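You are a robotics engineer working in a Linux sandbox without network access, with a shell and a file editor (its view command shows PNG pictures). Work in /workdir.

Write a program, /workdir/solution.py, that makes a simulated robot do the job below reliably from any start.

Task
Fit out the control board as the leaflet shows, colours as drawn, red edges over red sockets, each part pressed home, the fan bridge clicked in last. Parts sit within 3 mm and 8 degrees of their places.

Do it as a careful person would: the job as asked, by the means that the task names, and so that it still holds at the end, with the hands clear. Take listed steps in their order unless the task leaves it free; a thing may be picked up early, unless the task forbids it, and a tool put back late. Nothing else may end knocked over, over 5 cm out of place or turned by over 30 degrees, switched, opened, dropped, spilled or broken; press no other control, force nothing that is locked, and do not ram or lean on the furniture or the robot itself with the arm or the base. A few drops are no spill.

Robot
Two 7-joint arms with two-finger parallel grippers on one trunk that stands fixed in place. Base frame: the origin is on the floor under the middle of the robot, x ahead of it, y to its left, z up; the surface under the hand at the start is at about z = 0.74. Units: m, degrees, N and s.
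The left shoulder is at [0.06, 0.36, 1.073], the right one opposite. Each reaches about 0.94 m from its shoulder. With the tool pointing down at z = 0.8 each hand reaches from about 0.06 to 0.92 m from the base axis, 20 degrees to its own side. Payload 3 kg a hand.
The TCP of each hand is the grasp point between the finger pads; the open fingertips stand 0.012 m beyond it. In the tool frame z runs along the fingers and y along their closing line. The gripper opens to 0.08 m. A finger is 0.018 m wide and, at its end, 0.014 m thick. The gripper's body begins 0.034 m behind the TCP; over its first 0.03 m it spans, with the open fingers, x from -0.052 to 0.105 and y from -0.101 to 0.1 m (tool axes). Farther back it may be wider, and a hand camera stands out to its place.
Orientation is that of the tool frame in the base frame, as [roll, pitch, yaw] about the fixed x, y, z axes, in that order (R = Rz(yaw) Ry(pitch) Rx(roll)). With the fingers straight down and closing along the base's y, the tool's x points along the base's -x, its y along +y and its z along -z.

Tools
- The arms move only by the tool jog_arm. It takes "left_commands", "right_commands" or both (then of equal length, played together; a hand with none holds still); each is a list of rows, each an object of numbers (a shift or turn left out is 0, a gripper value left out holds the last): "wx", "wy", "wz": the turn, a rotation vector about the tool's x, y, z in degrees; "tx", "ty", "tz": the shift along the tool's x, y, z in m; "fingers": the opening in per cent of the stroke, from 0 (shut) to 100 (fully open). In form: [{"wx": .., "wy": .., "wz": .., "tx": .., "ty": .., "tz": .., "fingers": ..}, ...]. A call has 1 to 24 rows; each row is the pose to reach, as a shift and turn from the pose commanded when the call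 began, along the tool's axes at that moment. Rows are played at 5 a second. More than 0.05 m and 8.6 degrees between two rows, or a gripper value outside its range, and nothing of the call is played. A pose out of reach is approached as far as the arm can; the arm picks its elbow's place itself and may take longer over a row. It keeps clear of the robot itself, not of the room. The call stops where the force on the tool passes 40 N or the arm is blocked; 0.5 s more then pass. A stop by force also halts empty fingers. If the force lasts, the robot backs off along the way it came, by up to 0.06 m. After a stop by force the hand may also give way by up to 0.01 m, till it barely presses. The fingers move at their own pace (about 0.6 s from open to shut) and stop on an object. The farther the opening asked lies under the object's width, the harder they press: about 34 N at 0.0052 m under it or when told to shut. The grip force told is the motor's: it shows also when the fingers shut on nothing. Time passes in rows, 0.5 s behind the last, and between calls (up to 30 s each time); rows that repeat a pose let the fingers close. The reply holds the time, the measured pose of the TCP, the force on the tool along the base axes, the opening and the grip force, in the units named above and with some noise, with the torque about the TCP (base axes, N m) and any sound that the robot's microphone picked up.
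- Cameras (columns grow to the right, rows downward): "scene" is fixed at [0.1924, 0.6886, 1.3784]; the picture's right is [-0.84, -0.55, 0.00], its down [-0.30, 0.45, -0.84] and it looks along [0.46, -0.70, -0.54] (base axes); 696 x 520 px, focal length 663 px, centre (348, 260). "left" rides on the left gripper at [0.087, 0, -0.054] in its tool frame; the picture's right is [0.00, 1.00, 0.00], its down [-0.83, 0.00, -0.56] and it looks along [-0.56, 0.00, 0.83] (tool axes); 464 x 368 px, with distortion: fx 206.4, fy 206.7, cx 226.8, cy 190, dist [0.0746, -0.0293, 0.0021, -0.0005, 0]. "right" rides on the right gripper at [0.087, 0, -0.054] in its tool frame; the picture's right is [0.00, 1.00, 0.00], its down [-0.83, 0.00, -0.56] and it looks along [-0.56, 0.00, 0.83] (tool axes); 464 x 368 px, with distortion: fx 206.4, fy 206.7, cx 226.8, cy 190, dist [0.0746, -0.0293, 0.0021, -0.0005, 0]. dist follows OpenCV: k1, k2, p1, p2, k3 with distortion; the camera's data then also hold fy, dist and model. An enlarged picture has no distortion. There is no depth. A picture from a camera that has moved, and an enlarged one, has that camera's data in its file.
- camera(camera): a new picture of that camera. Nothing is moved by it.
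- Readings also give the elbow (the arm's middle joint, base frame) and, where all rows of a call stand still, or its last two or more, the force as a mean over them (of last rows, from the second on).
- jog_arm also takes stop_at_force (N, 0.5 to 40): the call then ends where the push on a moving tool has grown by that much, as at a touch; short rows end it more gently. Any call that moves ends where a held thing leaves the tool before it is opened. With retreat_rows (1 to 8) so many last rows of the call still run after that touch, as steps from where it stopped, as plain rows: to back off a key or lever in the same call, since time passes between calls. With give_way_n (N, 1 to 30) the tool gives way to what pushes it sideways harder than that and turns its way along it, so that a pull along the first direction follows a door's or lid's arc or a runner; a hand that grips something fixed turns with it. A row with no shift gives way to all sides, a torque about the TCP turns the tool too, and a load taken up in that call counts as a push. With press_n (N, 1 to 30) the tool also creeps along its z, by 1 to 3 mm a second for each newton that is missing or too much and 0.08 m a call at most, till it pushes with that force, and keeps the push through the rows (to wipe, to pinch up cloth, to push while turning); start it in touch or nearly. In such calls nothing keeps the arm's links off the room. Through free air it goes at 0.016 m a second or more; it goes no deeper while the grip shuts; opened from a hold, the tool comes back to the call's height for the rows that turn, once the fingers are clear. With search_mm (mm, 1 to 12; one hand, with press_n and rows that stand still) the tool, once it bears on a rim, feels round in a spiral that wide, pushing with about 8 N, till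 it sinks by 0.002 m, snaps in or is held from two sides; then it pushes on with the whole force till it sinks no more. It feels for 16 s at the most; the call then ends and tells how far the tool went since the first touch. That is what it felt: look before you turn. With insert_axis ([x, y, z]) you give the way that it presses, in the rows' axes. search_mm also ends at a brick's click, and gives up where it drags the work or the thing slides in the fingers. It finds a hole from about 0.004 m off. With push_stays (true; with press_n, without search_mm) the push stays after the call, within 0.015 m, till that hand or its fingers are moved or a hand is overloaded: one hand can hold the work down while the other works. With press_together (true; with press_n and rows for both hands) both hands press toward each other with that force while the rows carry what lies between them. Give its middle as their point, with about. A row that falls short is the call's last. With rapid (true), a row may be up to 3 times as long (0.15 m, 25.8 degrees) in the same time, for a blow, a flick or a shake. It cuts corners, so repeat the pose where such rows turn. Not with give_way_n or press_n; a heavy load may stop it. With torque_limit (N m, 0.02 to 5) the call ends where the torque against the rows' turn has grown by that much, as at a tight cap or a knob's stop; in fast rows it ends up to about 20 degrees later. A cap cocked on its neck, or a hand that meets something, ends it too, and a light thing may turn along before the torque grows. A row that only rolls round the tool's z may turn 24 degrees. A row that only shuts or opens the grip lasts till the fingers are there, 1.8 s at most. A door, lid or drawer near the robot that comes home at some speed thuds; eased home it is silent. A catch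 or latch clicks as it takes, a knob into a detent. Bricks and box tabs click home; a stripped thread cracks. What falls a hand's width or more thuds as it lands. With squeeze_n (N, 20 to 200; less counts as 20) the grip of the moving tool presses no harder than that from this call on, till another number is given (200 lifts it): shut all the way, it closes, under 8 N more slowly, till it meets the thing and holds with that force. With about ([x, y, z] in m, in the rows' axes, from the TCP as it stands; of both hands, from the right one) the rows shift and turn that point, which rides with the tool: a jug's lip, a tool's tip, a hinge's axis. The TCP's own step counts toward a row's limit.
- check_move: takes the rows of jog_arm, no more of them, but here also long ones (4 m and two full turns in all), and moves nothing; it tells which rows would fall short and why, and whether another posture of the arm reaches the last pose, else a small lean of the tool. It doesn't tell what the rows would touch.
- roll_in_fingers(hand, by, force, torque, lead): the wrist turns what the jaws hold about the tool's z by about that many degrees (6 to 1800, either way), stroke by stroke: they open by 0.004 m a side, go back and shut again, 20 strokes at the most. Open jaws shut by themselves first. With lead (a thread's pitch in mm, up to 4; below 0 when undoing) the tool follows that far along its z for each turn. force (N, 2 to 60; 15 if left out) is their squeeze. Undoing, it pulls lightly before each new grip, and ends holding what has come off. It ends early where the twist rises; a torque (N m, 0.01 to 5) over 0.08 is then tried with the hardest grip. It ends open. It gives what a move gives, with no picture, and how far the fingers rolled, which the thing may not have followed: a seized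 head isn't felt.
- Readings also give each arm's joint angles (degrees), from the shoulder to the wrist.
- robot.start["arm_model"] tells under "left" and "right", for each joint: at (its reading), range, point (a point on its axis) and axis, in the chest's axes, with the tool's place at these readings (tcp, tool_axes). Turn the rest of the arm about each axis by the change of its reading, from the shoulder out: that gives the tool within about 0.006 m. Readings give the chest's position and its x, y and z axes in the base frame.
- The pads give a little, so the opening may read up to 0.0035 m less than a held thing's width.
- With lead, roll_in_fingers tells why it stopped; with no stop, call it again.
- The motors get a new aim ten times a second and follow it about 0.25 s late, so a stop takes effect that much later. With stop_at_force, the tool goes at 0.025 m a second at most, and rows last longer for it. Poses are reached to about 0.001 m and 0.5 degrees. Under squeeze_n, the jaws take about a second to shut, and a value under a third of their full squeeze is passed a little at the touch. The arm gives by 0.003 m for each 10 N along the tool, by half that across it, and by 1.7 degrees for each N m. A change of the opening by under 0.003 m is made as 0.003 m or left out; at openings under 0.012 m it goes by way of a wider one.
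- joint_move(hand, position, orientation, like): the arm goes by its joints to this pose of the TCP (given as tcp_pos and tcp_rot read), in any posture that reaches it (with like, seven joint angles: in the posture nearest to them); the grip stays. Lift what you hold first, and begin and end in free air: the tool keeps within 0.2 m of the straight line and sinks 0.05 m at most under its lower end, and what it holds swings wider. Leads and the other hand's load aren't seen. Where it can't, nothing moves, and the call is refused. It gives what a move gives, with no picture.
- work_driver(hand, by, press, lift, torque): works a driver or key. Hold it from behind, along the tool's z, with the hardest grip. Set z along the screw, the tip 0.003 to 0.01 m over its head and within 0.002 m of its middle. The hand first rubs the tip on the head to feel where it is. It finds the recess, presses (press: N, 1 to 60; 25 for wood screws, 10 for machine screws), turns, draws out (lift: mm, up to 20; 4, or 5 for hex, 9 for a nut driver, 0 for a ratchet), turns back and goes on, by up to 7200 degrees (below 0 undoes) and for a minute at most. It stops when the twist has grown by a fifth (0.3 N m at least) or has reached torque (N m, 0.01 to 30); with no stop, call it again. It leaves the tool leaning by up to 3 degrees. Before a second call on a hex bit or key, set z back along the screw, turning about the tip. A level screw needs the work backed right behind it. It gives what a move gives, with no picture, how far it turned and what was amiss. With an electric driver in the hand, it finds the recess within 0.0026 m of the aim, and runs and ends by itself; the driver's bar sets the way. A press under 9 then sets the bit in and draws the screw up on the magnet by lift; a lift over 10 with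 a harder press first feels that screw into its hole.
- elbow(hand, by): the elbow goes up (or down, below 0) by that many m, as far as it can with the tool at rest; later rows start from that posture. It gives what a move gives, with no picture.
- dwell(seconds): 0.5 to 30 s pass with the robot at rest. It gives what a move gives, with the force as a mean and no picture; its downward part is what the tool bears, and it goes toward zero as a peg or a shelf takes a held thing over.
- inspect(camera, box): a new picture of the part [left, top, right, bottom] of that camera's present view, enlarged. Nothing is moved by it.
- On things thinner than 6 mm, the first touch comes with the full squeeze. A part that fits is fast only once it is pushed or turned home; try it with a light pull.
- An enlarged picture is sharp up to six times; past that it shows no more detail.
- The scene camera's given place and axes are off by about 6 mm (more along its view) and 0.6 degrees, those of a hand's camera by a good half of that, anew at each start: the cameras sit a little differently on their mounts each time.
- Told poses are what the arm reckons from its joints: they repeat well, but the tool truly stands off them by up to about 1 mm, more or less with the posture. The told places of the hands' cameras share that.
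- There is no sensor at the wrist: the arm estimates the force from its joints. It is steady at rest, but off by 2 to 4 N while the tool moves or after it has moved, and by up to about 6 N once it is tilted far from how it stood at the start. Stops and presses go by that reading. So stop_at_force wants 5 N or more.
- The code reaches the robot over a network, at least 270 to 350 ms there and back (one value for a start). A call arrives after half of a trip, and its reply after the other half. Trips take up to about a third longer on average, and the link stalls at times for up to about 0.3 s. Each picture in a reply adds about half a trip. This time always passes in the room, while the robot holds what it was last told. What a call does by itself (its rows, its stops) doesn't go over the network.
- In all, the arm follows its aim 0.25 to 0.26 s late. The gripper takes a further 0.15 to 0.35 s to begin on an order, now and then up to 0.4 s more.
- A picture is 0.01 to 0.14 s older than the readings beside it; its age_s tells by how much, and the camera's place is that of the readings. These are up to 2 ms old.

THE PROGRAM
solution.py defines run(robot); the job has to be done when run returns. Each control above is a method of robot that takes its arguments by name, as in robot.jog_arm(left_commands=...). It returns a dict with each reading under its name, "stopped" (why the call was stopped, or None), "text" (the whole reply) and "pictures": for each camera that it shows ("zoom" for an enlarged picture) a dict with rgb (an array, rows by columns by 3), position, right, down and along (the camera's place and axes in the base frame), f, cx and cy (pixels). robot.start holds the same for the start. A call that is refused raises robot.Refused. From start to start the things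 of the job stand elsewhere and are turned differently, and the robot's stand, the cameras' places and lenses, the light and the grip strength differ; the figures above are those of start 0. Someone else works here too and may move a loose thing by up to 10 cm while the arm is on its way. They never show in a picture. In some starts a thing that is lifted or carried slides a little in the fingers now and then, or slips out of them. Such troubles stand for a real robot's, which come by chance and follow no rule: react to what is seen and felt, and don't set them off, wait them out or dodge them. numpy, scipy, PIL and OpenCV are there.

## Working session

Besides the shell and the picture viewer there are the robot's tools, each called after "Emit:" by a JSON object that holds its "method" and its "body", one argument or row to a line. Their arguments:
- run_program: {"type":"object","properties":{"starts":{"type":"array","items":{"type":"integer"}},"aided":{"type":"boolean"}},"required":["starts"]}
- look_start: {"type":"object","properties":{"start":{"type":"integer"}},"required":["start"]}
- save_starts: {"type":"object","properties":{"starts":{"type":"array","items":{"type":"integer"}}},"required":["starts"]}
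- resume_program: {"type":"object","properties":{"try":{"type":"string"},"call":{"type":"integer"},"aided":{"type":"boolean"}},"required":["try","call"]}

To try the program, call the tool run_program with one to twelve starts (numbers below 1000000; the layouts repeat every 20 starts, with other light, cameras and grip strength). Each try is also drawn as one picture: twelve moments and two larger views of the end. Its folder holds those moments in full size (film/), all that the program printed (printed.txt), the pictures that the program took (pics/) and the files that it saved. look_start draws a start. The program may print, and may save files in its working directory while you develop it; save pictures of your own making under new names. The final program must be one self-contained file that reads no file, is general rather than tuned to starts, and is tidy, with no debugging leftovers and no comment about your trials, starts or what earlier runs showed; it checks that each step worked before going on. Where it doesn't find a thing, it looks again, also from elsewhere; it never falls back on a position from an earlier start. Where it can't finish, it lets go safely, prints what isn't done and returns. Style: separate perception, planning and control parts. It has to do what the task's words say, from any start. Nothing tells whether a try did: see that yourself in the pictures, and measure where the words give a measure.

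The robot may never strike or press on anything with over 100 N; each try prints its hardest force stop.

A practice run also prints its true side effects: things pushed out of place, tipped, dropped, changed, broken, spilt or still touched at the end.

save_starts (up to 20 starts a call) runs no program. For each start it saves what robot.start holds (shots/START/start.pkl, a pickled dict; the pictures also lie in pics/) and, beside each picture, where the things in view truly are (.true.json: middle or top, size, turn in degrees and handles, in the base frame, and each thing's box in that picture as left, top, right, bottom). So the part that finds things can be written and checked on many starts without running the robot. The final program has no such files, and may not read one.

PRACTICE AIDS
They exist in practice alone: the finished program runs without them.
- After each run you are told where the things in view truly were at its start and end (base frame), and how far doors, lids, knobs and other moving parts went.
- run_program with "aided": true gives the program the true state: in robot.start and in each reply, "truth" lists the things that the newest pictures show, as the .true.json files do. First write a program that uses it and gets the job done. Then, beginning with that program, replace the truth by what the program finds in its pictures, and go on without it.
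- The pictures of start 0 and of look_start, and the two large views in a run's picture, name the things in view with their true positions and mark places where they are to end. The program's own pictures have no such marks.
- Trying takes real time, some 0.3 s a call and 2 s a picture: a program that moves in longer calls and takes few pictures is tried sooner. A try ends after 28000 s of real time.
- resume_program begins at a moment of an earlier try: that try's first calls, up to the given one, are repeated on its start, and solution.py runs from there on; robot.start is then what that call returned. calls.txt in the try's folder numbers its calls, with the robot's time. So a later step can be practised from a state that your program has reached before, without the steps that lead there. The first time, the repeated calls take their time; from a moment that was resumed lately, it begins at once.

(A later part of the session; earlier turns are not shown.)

View /workdir/v/a.png

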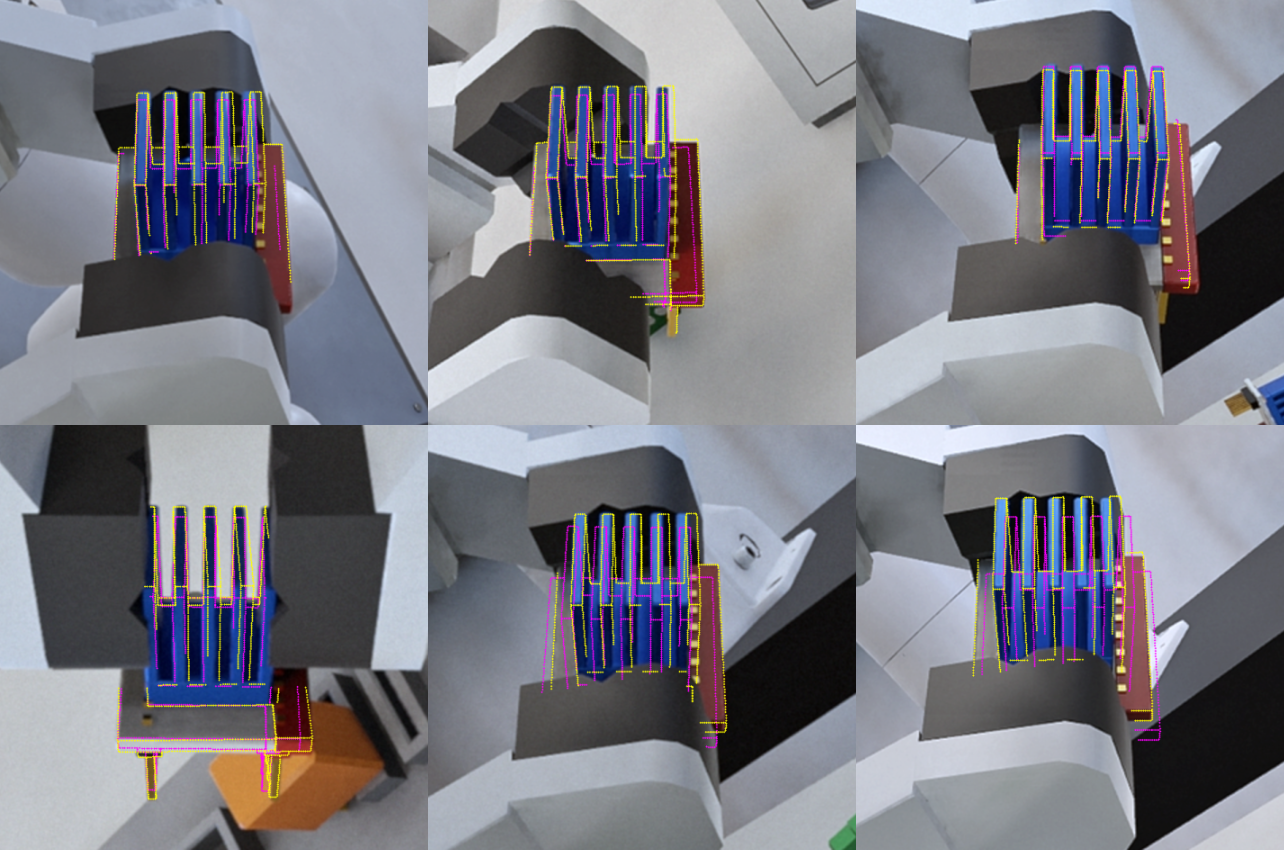

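```bash
cd /workdir; ls; wc -l src/*.py; cat dev/build.sh; cat src/00_head.py src/10_shape.py src/12_things.py
```

```text
data
dev
pics
runs
shots
solution.py
src
start0
v
   101 src/00_head.py
    97 src/10_shape.py
   156 src/12_things.py
   221 src/20_view.py
    57 src/22_fit.py
   138 src/24_search.py
   177 src/26_layout.py
    54 src/30_scene.py
   153 src/32_eyes.py
    85 src/40_arm.py
   168 src/42_room.py
   285 src/44_plan.py
    93 src/50_body.py
   181 src/52_scout.py
   221 src/54_fitter.py
  2187 total
#!/bin/bash
# builds dev/sol.py from src/*; with an argument also writes solution.py (plus optional extra dev file)
cd /workdir; cat src/*.py > dev/sol.py
if [ "$1" = final ]; then cp dev/sol.py solution.py; elif [ -n "$1" ]; then cat dev/sol.py "$@" > solution.py; fi
"""Fits out the control board as the leaflet shows.

Every part is found by colour, measured by fitting its shape to enlarged pictures, turned upright
by passing it from hand to hand where it lies on its side, and pressed into its socket.

Parts of this file: geometry, shapes, perception, planning, control, the job.
"""
import copy
import functools
import itertools
from dataclasses import dataclass, field

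import cv2
import numpy as np
from scipy.spatial import ConvexHull
from scipy.spatial.transform import Rotation

MM = 0.001
TABLE = 0.74
HANDS = ("left", "right")
OTHER = {"left": "right", "right": "left"}
SIDE = {"left": 1, "right": -1}
UP = np.array([0.0, 0.0, 1.0])


class Trouble(Exception):
    """A step did not work; the job decides whether to try it again."""


# ======================================================================================
# Geometry
# ======================================================================================

def turn(axis, degrees):
    return Rotation.from_euler(axis, degrees, degrees=True).as_matrix()


def pose(position=(0, 0, 0), rotation=None):
    T = np.eye(4)
    T[:3, 3] = position
    if rotation is not None:
        T[:3, :3] = rotation
    return T


def inverse(T):
    return pose(-T[:3, :3].T @ T[:3, 3], T[:3, :3].T)


def apply(T, points):
    """Points moved by a pose, or by each of a stack of poses."""
    if T.ndim == 3:
        return np.asarray(points) @ T[:, :3, :3].transpose(0, 2, 1) + T[:, None, :3, 3]
    return np.asarray(points) @ T[:3, :3].T + T[:3, 3]


def shifted(T, shift):
    return pose(T[:3, 3] + shift, T[:3, :3])


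def twist(step):
    """The pose of a shift (first three numbers) and a rotation vector (last three)."""
    return pose(step[:3], Rotation.from_rotvec(step[3:]).as_matrix())


def step_of(T):
    return np.r_[T[:3, 3], Rotation.from_matrix(T[:3, :3]).as_rotvec()]


def backed(T, by):
    """A tool's pose drawn back along its own fingers."""
    return T @ pose([0, 0, -by])


def angle_of(R):
    return float(np.degrees(np.arccos(np.clip((np.trace(R[:3, :3]) - 1) / 2, -1, 1))))


def angle_between(a, b):
    return float(np.degrees(np.arccos(np.clip(unit(a) @ unit(b), -1, 1))))


def unit(v):
    v = np.asarray(v, float)
    return v / (np.linalg.norm(v, axis=-1, keepdims=True) + 1e-12)


def distance(a, b):
    return float(np.linalg.norm(np.asarray(a) - np.asarray(b)))


def axes(y, z):
    """The rotation with this z axis whose y axis is nearest to the given one."""
    z = unit(z)
    x = unit(np.cross(y, z))
    return np.column_stack([x, np.cross(z, x), z])


DOWN = np.diag([-1.0, 1.0, -1.0])
HALF_TURN = np.diag([-1.0, -1.0, 1.0, 1.0])


# ======================================================================================
# Shapes
# ======================================================================================

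COLOURS = ("none", "blue", "green", "red", "orange", "gold", "purple", "black", "pale")
NONE, BLUE, GREEN, RED, ORANGE, GOLD, PURPLE, BLACK, PALE = range(len(COLOURS))
SLABS = np.array([[1, 0, 0], [0, 1, 0], [0, 0, 1], [1, 1, 0], [1, -1, 0],
                  [1, 0, 1], [1, 0, -1], [0, 1, 1], [0, 1, -1]], float)


def box(x, y, z, colour=NONE, bevel=0.0):
    """A box from its ranges in mm; a single number is a width about zero."""
    ranges = [(-r / 2, r / 2) if np.isscalar(r) else sorted(r) for r in (x, y, z)]
    return np.r_[np.mean(ranges, 1) * MM, np.ptp(ranges, 1) * MM / 2, bevel * MM, colour]


def about(middle, width):
    return middle - width / 2, middle + width / 2


class Shape:
    """A union of bevelled boxes that share their axes; boxes without a colour show no edges.

    fine is the same shape in more detail, for the last rounds of a fit.
    """

    def __init__(self, boxes, fine=None):
        self.boxes, self.fine = np.array(boxes), fine or self
        self.middle, self.half = self.boxes[:, :3], self.boxes[:, 3:6]
        self.bevel, self.colour = self.boxes[:, 6], self.boxes[:, 7].astype(int)
        reach = self.half @ np.abs(SLABS).T
        reach[:, 3:] -= self.bevel[:, None]
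        self.slab_low = self.middle @ SLABS.T - reach
        self.slab_high = self.middle @ SLABS.T + reach
        self.low, self.high = (self.middle - self.half).min(0), (self.middle + self.half).max(0)
        self.centre = (self.low + self.high) / 2
        self.radius = distance(self.low, self.high) / 2
        signs = np.array(list(itertools.product((-1, 1), repeat=3)))
        self.corners = (self.middle[:, None] + signs * self.half[:, None]).reshape(-1, 3)
        self._edges = None

    def cast(self, origin, rays):
        """Depth (inf where it misses) and box number of the first hit of each ray."""
        count = 9 if self.bevel.any() else 3
        along = (rays @ SLABS[:count].T).T
        scale = (1 / np.where(np.abs(along) < 1e-9, 1e-9, along)).astype(np.float32)
        start = SLABS @ origin
        near = np.zeros((len(self.boxes), len(rays)), np.float32)
        far = np.full_like(near, np.inf)
        for k in range(count):
            a = np.outer((self.slab_low[:, k] - start[k]).astype(np.float32), scale[k])
            b = np.outer((self.slab_high[:, k] - start[k]).astype(np.float32), scale[k])
            np.maximum(near, np.minimum(a, b), out=near)
            np.minimum(far, np.maximum(a, b), out=far)
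        near[near > far] = np.inf
        return near.min(0), near.argmin(0)

    def gap(self, points):
        """Distance of each point from the shape, below zero inside it."""
        x, y, z = (np.abs(points[..., k, None] - self.middle[:, k]) - self.half[:, k] for k in range(3))
        outside = np.sqrt(np.maximum(x, 0) ** 2 + np.maximum(y, 0) ** 2 + np.maximum(z, 0) ** 2)
        return (outside + np.minimum(np.maximum(np.maximum(x, y), z), 0)).min(-1)

    def edges(self):
        """Ends of all edges, the normals of the two faces at each, and its box number."""
        if self._edges is None:
            rows, eye = [], np.eye(3)
            for n, (middle, half, bevel) in enumerate(zip(self.middle, self.half, self.bevel)):
                for i, j, k in itertools.permutations(range(3)):
                    if bevel == 0 and i > j:
                        continue
                    for si, sj in itertools.product((-1, 1), repeat=2):
                        face, other = si * eye[i], sj * eye[j]
                        point = middle + face * half[i] + other * (half[j] - bevel)
                        run = eye[k] * (half[k] - bevel)
                        rows.append(np.r_[point - run, point + run, face, other + face * (bevel > 0), n])
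            rows = np.array(rows)
            self._edges = rows[:, 0:3], rows[:, 3:6], rows[:, 6:9], rows[:, 9:12], rows[:, 12].astype(int)
        return self._edges

    def ways_down(self):
        """The directions that can point down while the shape rests firmly on a level surface."""
        ways, corners = np.unique(ConvexHull(self.corners).equations[:, :3].round(4), axis=0), self.corners - self.centre
        tipped = turn("yz", [(10, around) for around in range(0, 360, 5)])[:, :, 2]
        return [way for way in ways
                if (corners @ axes(way + [0.3, 0.5, 0.7], way) @ tipped.T).max(0).min() > (corners @ way).max()]

    def skin(self, spacing):
        """Points all over the surface, about so far apart."""
        points = []
        for middle, half in zip(self.middle, self.half):
            ticks = [np.linspace(-1, 1, int(np.ceil(2 * h / spacing)) + 1) for h in half]
            grid = np.stack(np.meshgrid(*ticks), -1).reshape(-1, 3)
            points.append(middle + grid[np.abs(grid).max(1) > 0.999] * half)
        return np.concatenate(points)



@dataclass(eq=False)
class Kind:
    """A kind of part. Its frame has z up and lies where the part meets the rim of its socket."""
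    name: str
    shape: Shape
    colour: int
    holds: list
    either_way: bool


def module(row, width, colour, body, fine=None):
    """A small circuit board with a red edge on two rows of pins."""
    pins = [box(about(side * row / 2, 0.82), about((n - 3.5) * 2.54, 0.82), (-6.1, 0), GOLD)
            for side in (-1, 1) for n in range(8)]
    return Shape(body + [box((3.4 - width / 2, width / 2), 22.9, (2.45, 3.9), colour),
                         box((-0.1 - width / 2, 3.4 - width / 2), 23.1, (2.35, 4.1), RED),
                         box(about(-row / 2, 2.4), 19, (0, 2.45), RED),
                         box(about(row / 2, 2.4), 19, (0, 2.45), BLACK)] + pins, fine)


def driver(name, colour):
    sink = box(12.85, 12.85, (3.9, 17.4), colour)
    fins = [box(about(n * 2.93, 1.13), 12.85, (6.5, 17.4), colour) for n in range(-2, 3)]
    fine = module(12.75, 18.7, PALE, fins + [box(12.85, 12.85, (3.9, 6.5), colour)])
    return Kind(name, module(12.75, 18.7, PALE, [sink], fine), colour, [sink, box(18.8, 23, (2.4, 4))], False)


def radio():
    can = box(16.1, 18.1, (3.9, 13.35), PALE, 0.9)
    return Kind("radio module", module(20, 25.9, BLUE, [can]), BLUE, [can, box(26, 23, (2.4, 4))], False)


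def relay():
    body = box(22.05, 16, (0, 24), ORANGE, 1.15)
    blades = [box(about(x, 0.75), about(y, 4.2), (-7.9, 0), GOLD) for x in (-6, 6) for y in (-3.25, 3.25)]
    return Kind("relay", Shape([body] + blades), ORANGE, [body], True)


def plug():
    body, nose = box(15.6, (-10.5, 3.8), (0, 14), GREEN, 0.7), box(14, 6.6, (-7, 0.7), GREEN)
    tip = box(14, 6.6, (-8, -3), GREEN, 1)
    return Kind("terminal plug", Shape([body, nose, tip]), GREEN, [body, nose], False)


def fuse(name, colour):
    body, cap = box(17.9, 3.95, (0, 10), colour, 0.3), box(19.2, 5.25, (10, 12.7), colour, 0.6)
    blades = [box(about(x, 5.2), 0.7, (-6.5, 0)) for x in (-4.7, 4.7)]
    return Kind(name, Shape([body, cap] + blades), colour, [box(19.2, 5.25, (1, 12.7))], True)


def stick():
    body = box(17.05, 8, (0, 30.4), PURPLE, 1.55)
    return Kind("firmware stick", Shape([body, box(12, 4.5, (-10.5, 0), PALE)]), PURPLE, [body], True)


def bridge():
    boxes = []
    for side in (-1, 1):
        boxes += [box((side * 47, side * 83.8), 41.9, (25.9, 29.5), ORANGE, 0.5),
                  box(94, (side * 18.2, side * 20.95), (25.9, 29.5), ORANGE, 0.5),
                  box(about(side * 25, 40.1), 40.1, (29.5, 40), BLACK, 0.8),
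                  box(about(side * 80, 8.1), 20, (-6, 25.9), ORANGE, 0.3)]
    ends = [box((side * 48, side * 74), 41.9, (25.9, 29.5)) for side in (-1, 1)]
    return Kind("fan bridge", Shape(boxes), ORANGE, [box(90, 41.9, (25.9, 40))] + ends, True)


BLUE_DRIVER, GOLD_DRIVER = driver("blue stepper driver", BLUE), driver("gold stepper driver", GOLD)
RED_FUSE, YELLOW_FUSE = fuse("red fuse", RED), fuse("yellow fuse", GOLD)
RADIO, RELAY, PLUG, STICK, BRIDGE = radio(), relay(), plug(), stick(), bridge()
STEPS = [BLUE_DRIVER] * 3 + [GOLD_DRIVER, RADIO, RELAY, PLUG, PLUG, YELLOW_FUSE, RED_FUSE, STICK, BRIDGE]

PCB_TOP = 18.0
SOCKET_HEIGHT = {"driver": 7.4, "radio": 7.4, "relay": 8.8, "plug": 8.8, "fuse": 9.0, "stick": 12.8, "bridge": 7.7}
BOARD_SOCKETS = ([("driver", x, 40) for x in (-48, -16, 16, 48)] + [("radio", 40, -4), ("relay", -62, -2)]
                 + [("plug", x, -49) for x in (-76, -38)] + [("fuse", x, -49) for x in (4, 42)]
                 + [("stick", 81, -30), ("bridge", 0, 40)])
HOLDER_SOCKETS = {
    "left": [("driver", -52, 28), ("plug", 0, 28), ("driver", 52, 28),
             ("driver", -52, -28), ("plug", 0, -28), ("relay", 52, -28)],
    "right": [("radio", -52, 28), ("fuse", 0, 28), ("fuse", -52, -28), ("driver", 0, -28), ("stick", 52, -28)]}


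def socket_boxes(name, x, y, floor, colour=NONE):
    pieces = {"driver": [(-6.38, 5.65, 23.4, RED), (6.38, 5.65, 23.4, BLACK)],
              "radio": [(-10, 5.65, 23.4, RED), (10, 5.65, 23.4, BLACK)],
              "relay": [(-6, 5.6, 15.35, BLACK), (6, 5.6, 15.35, BLACK)],
              "bridge": [(-80, 14.6, 26.55, BLACK), (80, 14.6, 26.55, BLACK)],
              "plug": [(0, 18.2, 11, NONE)], "fuse": [(0, 19.1, 5.7, colour)], "stick": [(0, 16.6, 9.1, NONE)]}
    return [box(about(x + offset, width), about(y, length), (floor, floor + SOCKET_HEIGHT[name]), paint)
            for offset, width, length, paint in pieces[name]]


def board_shape(fuse_colours=(NONE, NONE)):
    boxes = [box(229.5, 159.5, (0, 7.3), BLUE, 1.5), box(190, 130, (7.3, PCB_TOP - 1.6)),
             box(199.8, 139.8, (PCB_TOP - 1.6, PCB_TOP), GREEN)]
    paints = iter(fuse_colours)
    for name, x, y in BOARD_SOCKETS:
        boxes += socket_boxes(name, x, y, PCB_TOP, next(paints) if name == "fuse" else NONE)
        if name == "plug":
            boxes.append(box(about(x, 18.2), about(y + 6.5, 1.8), (PCB_TOP, PCB_TOP + 13.8)))
    return Shape(boxes)


def holder_shape(side):
    return Shape([box(160, 110, (0, 4))] + [b for s in HOLDER_SOCKETS[side] for b in socket_boxes(*s, 4)])


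CAPACITORS = Shape([box(about(x, 7), about(19, 7), (PCB_TOP, PCB_TOP + 9)) for x in (-64, -32, 0, 32, 64)])
TABLE_TOP = Shape([box(3000, 3000, (-200, 0))])
WALLS = Shape([box(3000, (-900, -590), (0, 1500)), box((420, 900), 3000, (0, 1500))])
LEAFLET = Shape([box(424, (-2, 305), (-8, 1))])
LEAFLET_LEAN = pose(rotation=turn("x", 60))
LEAFLET_PRINT = ["..++......................+........",
                 ".+#####++.+++++...........+++++....",
                 ".+######+.+++++++++..+....++++++++.",
                 ".+######..++++++++++++++..++++++++.",
                 "...+++#+.+++++++++++++++++++++++++.",
                 ".............+++.+++++++++++++++++.",
                 "........++......+++...+++++......+.",
                 ".......+++......++....+++++......+.",
                 "............+++++++++++++++++......",
                 "...+++.....+++++++++++++++++++++...",
                 "...++++++..+++++++++++++++++++++...",
                 "...++++++.++++++++++++++++++++++...",
                 "..+++++++.++++++++++++++++++++++...",
                 "..+++++++...++++++..++++++.++++....",
                 ".+......+....+++...................",
                 "............#####++.....########...",
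                 "...+#++....+#######+....#+####+#...",
                 "..++++++...#########....########...",
                 "..++++++...########+....########...",
                 ".+++++++...++######+....########...",
                 "....++++........+++.....########..."]

MOUNT = pose([0.087, 0, -0.0536], axes([-0.8275, 0, -0.5615], [-0.5615, 0, 0.8275]))
STROKE, FINGERTIP = 0.08, 0.0122
PALM = Shape([box(42, 202, (-60, -34)), box(62, 206, (-100, -60)), box((-52, -20), 42, (-72, -42)),
              box((78, 108), 30, (-80, -47)), box((30, 80), 16, (-96, -62))])


def fingers(opening):
    near = opening / MM / 2
    return Shape([box(width, (side * (near + inner), side * (near + outer)), reach) for side in (-1, 1)
                  for width, inner, outer, reach in ((17.6, 0, 14, (-6, 12.2)), (19, 7, 19, (-14, -6)),
                                                     (21, 11, 26, (-34, -14)))])


def pads(opening):
    """The black finger pads, as far as they show the hand's camera clean edges."""
    near = opening / MM / 2
    return Shape([box(width, (side * (near + inner), side * (near + outer)), reach, colour) for side in (-1, 1)
                  for width, inner, outer, reach, colour in ((17.4, 2, 9.46, (-5.2, 10.05), BLACK),
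                                                             (17.6, -0.5, 2, (-5.4, 11), NONE),
                                                             (19, 7.6, 22, (-30, -4.8), NONE))])
```

```bash
cd /workdir; cat src/20_view.py src/22_fit.py src/24_search.py
```

```text
# ======================================================================================
# Perception: pictures and colours
# ======================================================================================

def ramp(value, zero, one):
    return np.clip((value - zero) / (one - zero), 0, 1)


def colour_maps(rgb):
    """For each pixel, how well it agrees with each of the named colours (0 to 1)."""
    hsv = cv2.cvtColor(rgb, cv2.COLOR_RGB2HSV)
    hue, saturation, value = hsv[..., 0], hsv[..., 1], hsv[..., 2]
    vivid = ramp(saturation, 0.28, 0.48) * ramp(saturation * value, 0.02, 0.06)
    warm = ramp(saturation, 0.36, 0.56) * ramp(saturation * value, 0.03, 0.08)

    def band(middle, width, fade):
        return ramp(np.abs((hue - middle + 180) % 360 - 180), width + fade, width)

    maps = np.zeros(rgb.shape[:2] + (len(COLOURS),), np.float32)
    maps[..., BLUE] = vivid * band(222, 20, 14)
    maps[..., GREEN] = vivid * band(132, 35, 20)
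    maps[..., RED] = vivid * band(355, 14, 8)
    maps[..., ORANGE] = warm * band(22, 9, 8)
    maps[..., GOLD] = warm * band(46, 14, 8)
    maps[..., PURPLE] = vivid * band(275, 22, 14)
    coloured = maps.max(2)
    maps[..., BLACK] = (1 - coloured) * ramp(value, 0.48, 0.28)
    maps[..., PALE] = (1 - coloured) * ramp(value, 0.10, 0.24)
    maps[..., NONE] = 1 - coloured
    return maps


class View:
    """A picture without distortion, with the pose of its camera."""

    def __init__(self, picture, correction=None, balance=(1, 1, 1)):
        rgb = np.asarray(picture["rgb"])
        self.open = np.ones(rgb.shape[:2], np.float32)
        self.f, self.centre = picture["f"], np.array([picture["cx"], picture["cy"]]) - 0.5
        if picture.get("dist") is not None:
            lens = np.array([[self.f, 0, self.centre[0]], [0, picture["fy"], self.centre[1]], [0, 0, 1]])
            plain = lens.copy()
            plain[1, 1] = self.f
            rgb, inside = (cv2.undistort(image, lens, np.asarray(picture["dist"], float), None, plain)
                           for image in (rgb, self.open))
            self.open = cv2.erode(np.float32(inside > 0.99), np.ones((3, 3)))
        self.rgb = rgb.astype(np.float32) / 255 * np.float32(balance)
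        self.size = np.array(rgb.shape[1::-1])
        self.told = pose(picture["position"], axes(picture["down"], picture["along"]))
        self.camera = self.told if correction is None else self.told @ correction
        self.colours = colour_maps(cv2.GaussianBlur(self.rgb, (0, 0), 0.8))
        self.expected = np.zeros_like(self.colours)
        self.hidden_by = []
        self._blurred = {}

    def blurred(self, sigma):
        if sigma not in self._blurred:
            self._blurred[sigma] = cv2.GaussianBlur(np.sqrt(self.rgb), (0, 0), sigma)
        return self._blurred[sigma]

    def pixels(self, points, frame=None):
        """Where points lie in the picture; they are given in the base frame or in that of a thing."""
        local = apply(inverse(self.camera) @ (np.eye(4) if frame is None else frame), points)
        return local[..., :2] / np.maximum(local[..., 2:], 1e-4) * self.f + self.centre

    def rays(self, pixels):
        flat = (np.asarray(pixels, float) - self.centre) / self.f
        return np.concatenate([flat, np.ones_like(flat[..., :1])], -1) @ self.camera[:3, :3].T

    def on_level(self, pixels, height):
        rays = self.rays(pixels)
        return self.camera[:3, 3] + rays * (height - self.camera[2, 3]) / np.minimum(rays[..., 2:], -1e-3)

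    def inside(self, pixels, margin=0):
        return ((pixels >= margin) & (pixels <= self.size - 1 - margin)).all(-1)

    def cast(self, shape, frame, pixels):
        back = inverse(frame)
        return shape.cast(apply(back, self.camera[:3, 3]), self.rays(pixels) @ back[:3, :3].T)

    def silhouette(self, shape, frame, grow=0.0):
        """For each pixel, the number of the last box of the shape that covers it, or -1."""
        numbers = np.full(self.open.shape, -1, np.int32)
        signs = np.array(list(itertools.product((-1, -0.5, 0, 0.5, 1), repeat=3)))
        to_camera = inverse(self.camera) @ frame
        for number, (middle, half) in enumerate(zip(shape.middle, shape.half)):
            points = middle + signs * (half + grow)
            points = points[apply(to_camera, points)[:, 2] > 0.015]
            if len(points) > 2:
                cv2.fillConvexPoly(numbers, cv2.convexHull(np.rint(self.pixels(points, frame)).astype(np.int32)), number)
        return numbers

    def expect(self, shape, frame, grow, any_colour):
        """Notes a known thing, so that its colours are not taken for those of another."""
        numbers = self.silhouette(shape, frame)
        size = 2 * int(grow * self.f / distance(apply(frame, shape.centre), self.camera[:3, 3]) + 1.5) + 1
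        for colour in [None] if any_colour else set(shape.colour):
            mask = (numbers >= 0) & ((colour is None) | (shape.colour[numbers] == colour))
            mask = cv2.dilate(mask.astype(np.uint8), np.ones((size, size), np.uint8)) > 0
            self.expected[mask, slice(None) if colour in (None, NONE) else colour] = 1
        self.hidden_by.append((shape, frame))

    def block(self, shape, frame):
        """Notes a piece of the robot that hides what is behind it."""
        self.open[self.silhouette(shape, frame, 0.5 * MM) >= 0] = 0
        self.hidden_by.append((shape, frame))

    def cover(self, pixels):
        """Depth of the nearest thing that is known to stand in the view."""
        depth = np.full(len(pixels), np.inf)
        rays = unit(self.rays(pixels))
        for shape, frame in self.hidden_by:
            near = np.linalg.norm(np.cross(rays, apply(frame, shape.centre) - self.camera[:3, 3]), axis=1) < shape.radius
            if near.any():
                depth[near] = np.minimum(depth[near], self.cast(shape, frame, pixels[near])[0])
        return depth


def sample(image, pixels):
    """Values of an image at a two-dimensional array of places."""
    places = np.ascontiguousarray(pixels, np.float32)
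    if image.ndim == 2 or image.shape[2] <= 4:
        return cv2.remap(image, places, None, cv2.INTER_LINEAR, borderMode=cv2.BORDER_REPLICATE)
    at = np.clip(np.rint(places).astype(int), 0, np.array(image.shape[1::-1]) - 1)
    return image[at[..., 1], at[..., 0]]


# ======================================================================================
# Perception: fitting shapes to edges
# ======================================================================================

@dataclass
class Matches:
    """Points on a shape's edges, and where each was found; faint ones have one colour on both sides."""
    points: np.ndarray
    normals: np.ndarray
    found: np.ndarray
    weights: np.ndarray
    clearness: np.ndarray
    faint: np.ndarray

    def errors(self, view, frame):
        return ((view.pixels(self.points, frame) - self.found) * self.normals).sum(1)


def outline(view, shape, frame, spacing, thinnest, creases=False):
    """Visible points on the shape's edges, their normals in the picture, and the colours on both sides."""
    start, end, face_a, face_b, number = shape.edges()
    eye = apply(inverse(frame), view.camera[:3, 3])
    scale = view.f / distance(eye, shape.centre)
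    facing = sum(((eye - start) * face).sum(1) > 0 for face in (face_a, face_b))
    wanted = (facing == 1) | (facing == 2) & creases
    wanted &= ((np.sort(shape.half, 1)[:, 1] * 2 * scale >= thinnest) & (shape.colour != NONE))[number]
    chosen = np.flatnonzero(wanted)
    a, b = view.pixels(start[chosen], frame), view.pixels(end[chosen], frame)
    counts = np.minimum(np.linalg.norm(b - a, axis=1) / spacing + 0.6, 60).astype(int)
    which = np.repeat(np.arange(len(chosen)), counts)
    share = (np.arange(len(which)) - np.repeat(np.cumsum(counts) - counts, counts) + 0.5) / counts[which]
    edge = chosen[which]
    points = start[edge] + (end[edge] - start[edge]) * share[:, None]
    pixels = view.pixels(points, frame)
    normals = unit((b - a)[which] @ np.array([[0, 1], [-1, 0]]))
    outward = view.pixels(points + (face_a[edge] + face_b[edge]) * 1e-4, frame) - pixels
    normals *= np.where((outward * normals).sum(1) < 0, -1, 1)[:, None]
    depth = apply(inverse(view.camera) @ frame, points)[:, 2]
    keep = np.flatnonzero(view.inside(pixels, 3) & (depth > 0.01))
    if len(keep) == 0:
        return points[keep], pixels[keep], normals[keep], keep, keep
    pixels, normals, depth, edge = pixels[keep], normals[keep], depth[keep], edge[keep]
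    sides = np.concatenate([pixels - 0.7 * normals, pixels + 1.2 * normals])
    (near_in, near_out), (box_in, box_out) = (r.reshape(2, -1) for r in view.cast(shape, frame, sides))
    inner = shape.colour[number[edge]]
    outer = np.where(np.isfinite(near_out), shape.colour[box_out], -1)
    shaded = np.where(facing[edge] == 2, box_out == box_in, creases & (near_out > depth + 0.8 * MM))
    good = (box_in == number[edge]) & np.isfinite(near_in) & (near_out > depth - 3 / scale)
    good &= np.where(inner == outer, shaded, outer != NONE) & (view.cover(pixels) > depth - 2 * MM)
    return points[keep][good], pixels[good], normals[good], inner[good], outer[good]


def match_edges(view, shape, frame, reach):
    """Looks across the outline, up to reach pixels each way, for an edge between the right colours."""
    step, fine = max(1.0, reach / 8), reach <= 4
    points, pixels, normals, inner, outer = outline(view, shape.fine if fine else shape, frame, 5 + step, reach * 0.8, fine)
    if len(points) == 0:
        return Matches(points, normals, pixels, np.zeros(0), np.zeros(0), inner == outer)
    count = int(np.ceil(reach / step))
    offsets = np.arange(-count - 3, count + 4) * step
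    lines = pixels[:, None] + offsets[None, :, None] * normals[:, None]
    profile = sample(view.blurred(round(0.7 * step, 1)), lines)
    slope = np.linalg.norm(profile[:, 2:] - profile[:, :-2], axis=2)
    colours = sample(view.colours, lines)
    row = np.arange(len(points))
    own = colours[row, :, inner]
    beyond = np.where(outer[:, None] >= 0, 0.3 + 0.7 * colours[row, :, outer], 1.0)
    beyond = beyond * (1 - np.where((inner >= PALE) | (inner == outer), 0, 0.7)[:, None] * own)
    fits = ((0.15 if fine else 0.05) + (own[:, :-6] + own[:, 1:-5]) / 2) * (beyond[:, 5:-1] + beyond[:, 6:]) / 2
    before, here, after = slope[:, 1:-3], slope[:, 2:-2], slope[:, 3:-1]
    quality = fits * here / (here + 0.08) * ((here >= before) & (here >= after))
    best = (quality * np.exp(-0.5 * (offsets[3:-3] / reach) ** 2)).argmax(1)
    low, top, high = before[row, best], here[row, best], after[row, best]
    between = np.clip((high - low) / (2 * (2 * top - low - high) + 1e-6), -0.5, 0.5)
    found = pixels + (offsets[3:-3][best] + between * step)[:, None] * normals
    weights = quality[row, best] * view.inside(found, 2)
    clearness = ramp(top, 0.012, 0.04) * (0.6 + 0.4 * ramp(fits[row, best], 0.15, 0.4)) * (weights > 0)
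    return Matches(points, normals, found, weights, clearness, inner == outer)


def descend(errors, count, weights, soft, prior, rounds=3):
    """Robust Gauss-Newton steps on count small numbers; prior gives further residuals."""
    x = np.zeros(count)
    probes = np.eye(count) * 1e-5
    now, held = errors(x), prior(x)
    jacobian = np.column_stack([(errors(p) - now) / 1e-5 for p in probes])
    prior_jacobian = np.column_stack([(prior(p) - held) / 1e-5 for p in probes])
    for _ in range(rounds):
        w = weights / (1 + ((now + jacobian @ x) / soft) ** 2) ** 2 / soft ** 2
        normal = jacobian.T @ (jacobian * w[:, None]) + prior_jacobian.T @ prior_jacobian
        x = -np.linalg.solve(normal, jacobian.T @ (w * now) + prior_jacobian.T @ held)
    return x



def fit_shape(views, shapes, frame, reaches, hold=None, play=0.0):
    """Moves a shape (or one for each view) till its outlines lie on the edges in all views.

    hold(frame) gives residuals to keep small; play is how far each camera may stand off its given place.
    Returns the pose, and the pose as each view sees it.
    """
    shapes = shapes if isinstance(shapes, list) else [shapes] * len(views)
    to_centre, radius = pose(shapes[0].centre), shapes[0].radius
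    offsets = np.zeros((len(views), 3))
    spread = play * np.array([1, 1, 3])

    def moved(x):
        middle = frame @ to_centre @ twist(x[:6]) @ inverse(to_centre)
        nudges = offsets + x[6:].reshape(-1, 3) if play else offsets
        return middle, [shifted(middle, view.camera[:3, :3] @ n) for view, n in zip(views, nudges)], nudges

    def errors(x):
        return np.concatenate([m.errors(view, T) for m, view, T in zip(matches, views, moved(x)[1])])

    def prior(x):
        middle, _, nudges = moved(x)
        return np.r_[x[:3] / (1.5 * MM), x[3:6] * radius / (1.5 * MM),
                     (nudges / spread).ravel() if play else [], [] if hold is None else hold(middle)]

    count = 6 + (offsets.size if play else 0)
    seen = [frame] * len(views)
    for reach in reaches:
        matches = [match_edges(view, shape, T, reach) for view, shape, T in zip(views, shapes, seen)]
        weights = np.concatenate([m.weights for m in matches])
        if weights.sum() < 1:
            break
        frame, seen, offsets = moved(descend(errors, count, weights, max(0.8, reach / 2.5), prior))
    return frame, seen


def held_near(expected, shift, degrees, frame_of_axes=None):
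    """A hold for fit_shape: the spread of the shift and of the turn from a pose, along the axes of a frame."""
    along = np.eye(3) if frame_of_axes is None else frame_of_axes[:3, :3]

    def hold(frame):
        spin = Rotation.from_matrix(frame[:3, :3] @ expected[:3, :3].T).as_rotvec(degrees=True)
        return np.r_[(frame[:3, 3] - expected[:3, 3]) @ along / shift, spin @ along / degrees]
    return hold


def edge_support(views, shape, seen):
    """The share of the outline that has an edge right on it, and the length by which found edges outdo missing ones."""
    hits, length = [], 0.0
    for view, frame in zip(views, seen):
        matches = match_edges(view, shape, frame, 3)
        found = (np.abs(matches.errors(view, frame)) < 1.5) * matches.clearness
        hits.append(found[~matches.faint])
        length += (found - 0.4).sum() * 6 * distance(apply(frame, shape.centre), view.camera[:3, 3]) / view.f
    hits = np.concatenate(hits)
    return float(hits.sum() / (len(hits) + 5)), length / len(views)


# ======================================================================================
# Perception: finding how a part lies
# ======================================================================================

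@dataclass
class Match:
    """A pose of a part, with the shares of its outline and of its colours that the pictures bear out."""
    frame: np.ndarray
    seen: list
    support: float
    colour: float
    score: float

    @property
    def good(self):
        return self.support > 0.45 and self.colour > 0.3 and self.support + self.colour > 0.95


class Finder:
    """Compares a picture with small drawings of a shape, seen from all sides."""

    CELLS = 22
    WORTH = {BLACK: 0.5, PALE: 0.15, NONE: 0.05}

    def __init__(self, shape):
        self.shape = shape
        self.cell = 2 * np.linalg.norm(shape.corners - shape.centre, axis=1).max() / self.CELLS
        self.palette = sorted(set(shape.colour))
        self.worth = np.float32([self.WORTH.get(colour, 1.0) for colour in self.palette])
        height = np.linspace(-1, 1, 220) * 0.997
        around = np.arange(220) * np.pi * (3 - np.sqrt(5))
        looks = np.column_stack([np.sqrt(1 - height ** 2) * np.cos(around),
                                 np.sqrt(1 - height ** 2) * np.sin(around), height])
        self.sides = [axes(UP, look) for look in looks]
        self.drawings = np.array([self.draw(side).ravel() for side in self.sides])

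    def grid(self, cells, fine):
        ticks = (np.arange(cells * fine) + 0.5 - cells * fine / 2) * self.cell / fine
        return np.stack(list(np.meshgrid(ticks, ticks)) + [np.zeros((cells * fine,) * 2)], -1)

    def draw(self, side):
        away = 0.13 + 2 * self.shape.radius
        rays = (self.grid(self.CELLS, 3).reshape(-1, 3) + [0, 0, away]) @ side.T
        depth, number = self.shape.cast(self.shape.centre - side[:, 2] * away, rays)
        colour = np.where(np.isfinite(depth), self.shape.colour[number], -1)
        share = (colour[:, None] == self.palette).reshape(self.CELLS, 3, self.CELLS, 3, -1)
        return share.mean((1, 3), dtype=np.float32)

    def evidence(self, view, rows=slice(None), columns=slice(None)):
        """For pixels and each colour of the shape: above zero where the shape is likely to show it there."""
        seen = view.colours[rows, columns][..., self.palette]
        fresh = 1 - 0.7 * view.expected[rows, columns][..., self.palette]
        return seen * self.worth * fresh - 0.8 * (1 - seen)

    def guesses(self, view, near, count):
        """The likeliest poses with the middle about at this place, all unlike each other."""
        slack = 5
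        scale = view.f / distance(near, view.camera[:3, 3])
        evidence = cv2.GaussianBlur(self.evidence(view) * view.open[..., None], (0, 0), 0.35 * self.cell * scale)
        evidence = evidence.reshape(evidence.shape[:2] + (-1,))
        facing = axes(view.camera[:3, 1], near - view.camera[:3, 3])
        grid, found = self.grid(self.CELLS + 2 * slack, 1), []
        for roll in range(0, 360, 12):
            plane = pose(near, facing @ turn("z", roll))
            pixels = view.pixels(grid, plane)
            patch = sample(evidence, pixels).reshape(grid.shape[:2] + (-1,)) * view.inside(pixels)[..., None]
            windows = np.lib.stride_tricks.sliding_window_view(patch, (self.CELLS,) * 2, (0, 1))
            scores = windows.transpose(0, 1, 3, 4, 2).reshape((2 * slack + 1) ** 2, -1) @ self.drawings.T
            for side in np.argsort(-scores.max(0))[:25]:
                row, column = divmod(scores[:, side].argmax(), 2 * slack + 1)
                middle = pose(np.array([column - slack, row - slack, 0]) * self.cell, self.sides[side].T)
                found.append((scores[:, side].max(), plane @ middle @ pose(-self.shape.centre)))
        chosen = []
        for _, frame in sorted(found, key=lambda pair: -pair[0]):
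            if all(angle_of(frame[:3, :3].T @ other[:3, :3]) > 28 for other in chosen):
                chosen.append(frame)
                if len(chosen) == count:
                    break
        return chosen

    def rate(self, views, frame, seen):
        """How well a pose explains the pictures."""
        found = agreed = wanted = 0.0
        for view, there in zip(views, seen):
            middle = apply(there, self.shape.centre)
            plane = pose(middle, axes(view.camera[:3, 1], middle - view.camera[:3, 3]))
            pixels = view.pixels(self.grid(self.CELLS, 3).reshape(-1, 3), plane)
            pixels = np.rint(pixels[view.inside(pixels)]).astype(int)
            depth, number = view.cast(self.shape, there, pixels)
            hit = np.isfinite(depth) & (view.cover(pixels) > depth - 2 * MM)
            layer = np.searchsorted(self.palette, self.shape.colour[number[hit]])
            rows, columns = pixels[hit, 1], pixels[hit, 0]
            found += self.evidence(view, rows, columns)[np.arange(len(layer)), layer].sum()
            agreed += view.colours[rows, columns, self.shape.colour[number[hit]]] @ self.worth[layer]
            wanted += self.worth[layer].sum()
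        support, length = edge_support(views, self.shape, seen)
        cover = found / len(views) / (3 * self.CELLS) ** 2
        return Match(frame, seen, support, agreed / (wanted + 1), cover + 0.1 * support + 0.012 * length / self.shape.radius)

    def refine(self, views, frame, reaches, hold=None, play=0.0):
        return self.rate(views, *fit_shape(views, self.shape, frame, reaches, hold, play))

    def near(self, view, frame, hold, span=2):
        """The pose near this one that explains a view best; span is how many small steps it looks aside."""
        scale = view.f / distance(apply(frame, self.shape.centre), view.camera[:3, 3])
        tries = [self.refine([view], frame, np.geomspace(min(3 * MM * scale, 26), 2, 8), hold)]
        for step in sorted(itertools.product(range(-span, span + 1), repeat=2), key=np.linalg.norm):
            if np.linalg.norm(step) > span or max(match.support for match in tries) > 0.88:
                break
            start = shifted(frame, view.camera[:3, :2] @ step * 1.3 * MM)
            tries.append(self.refine([view], start, (10, 7, 5, 4, 3, 2), hold))
        return self.refine([view], max(tries, key=lambda match: match.score).frame, (6, 4, 4, 3, 2), hold)

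    def twins(self, frame):
        """The other poses in which the shape's largest box fills about the same room."""
        body = self.shape.half.prod(1).argmax()
        middle, half = self.shape.middle[body], self.shape.half[body]
        return [frame @ pose(middle, rotation) @ pose(-middle) for rotation in Rotation.create_group("O").as_matrix()
                if angle_of(rotation) > 1 and np.allclose(np.abs(rotation) @ half, half, rtol=0.15)]

    def search(self, views, near, floor=-np.inf):
        """The pose that explains the views best, of those that keep above a floor."""
        def worth(match):
            return match.score - (apply(match.frame, self.shape.corners)[:, 2].min() < floor - 3 * MM)

        tries = []
        for frame in itertools.chain(*zip(*(self.guesses(view, near, 10) for view in views))):
            tries.append(self.refine(views, frame, (30, 20, 14, 9, 6, 4), play=0.7 * MM))
            if len(tries) >= 6 and max(tries, key=worth).support > 0.8:
                break
        tries.sort(key=worth, reverse=True)
        twins = [self.rate(views, frame, [frame] * len(views))
                 for match in (tries[0], max(tries, key=lambda match: match.score)) for frame in self.twins(match.frame)]
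        tries = tries[:3] + sorted(twins, key=worth)[-4:]
        best = max((self.refine(views, match.frame, (12, 8, 6, 4, 3, 2), play=0.7 * MM) for match in tries), key=worth)
        return self.refine(views, best.frame, (8, 6, 4, 3, 2), play=0.7 * MM)
```

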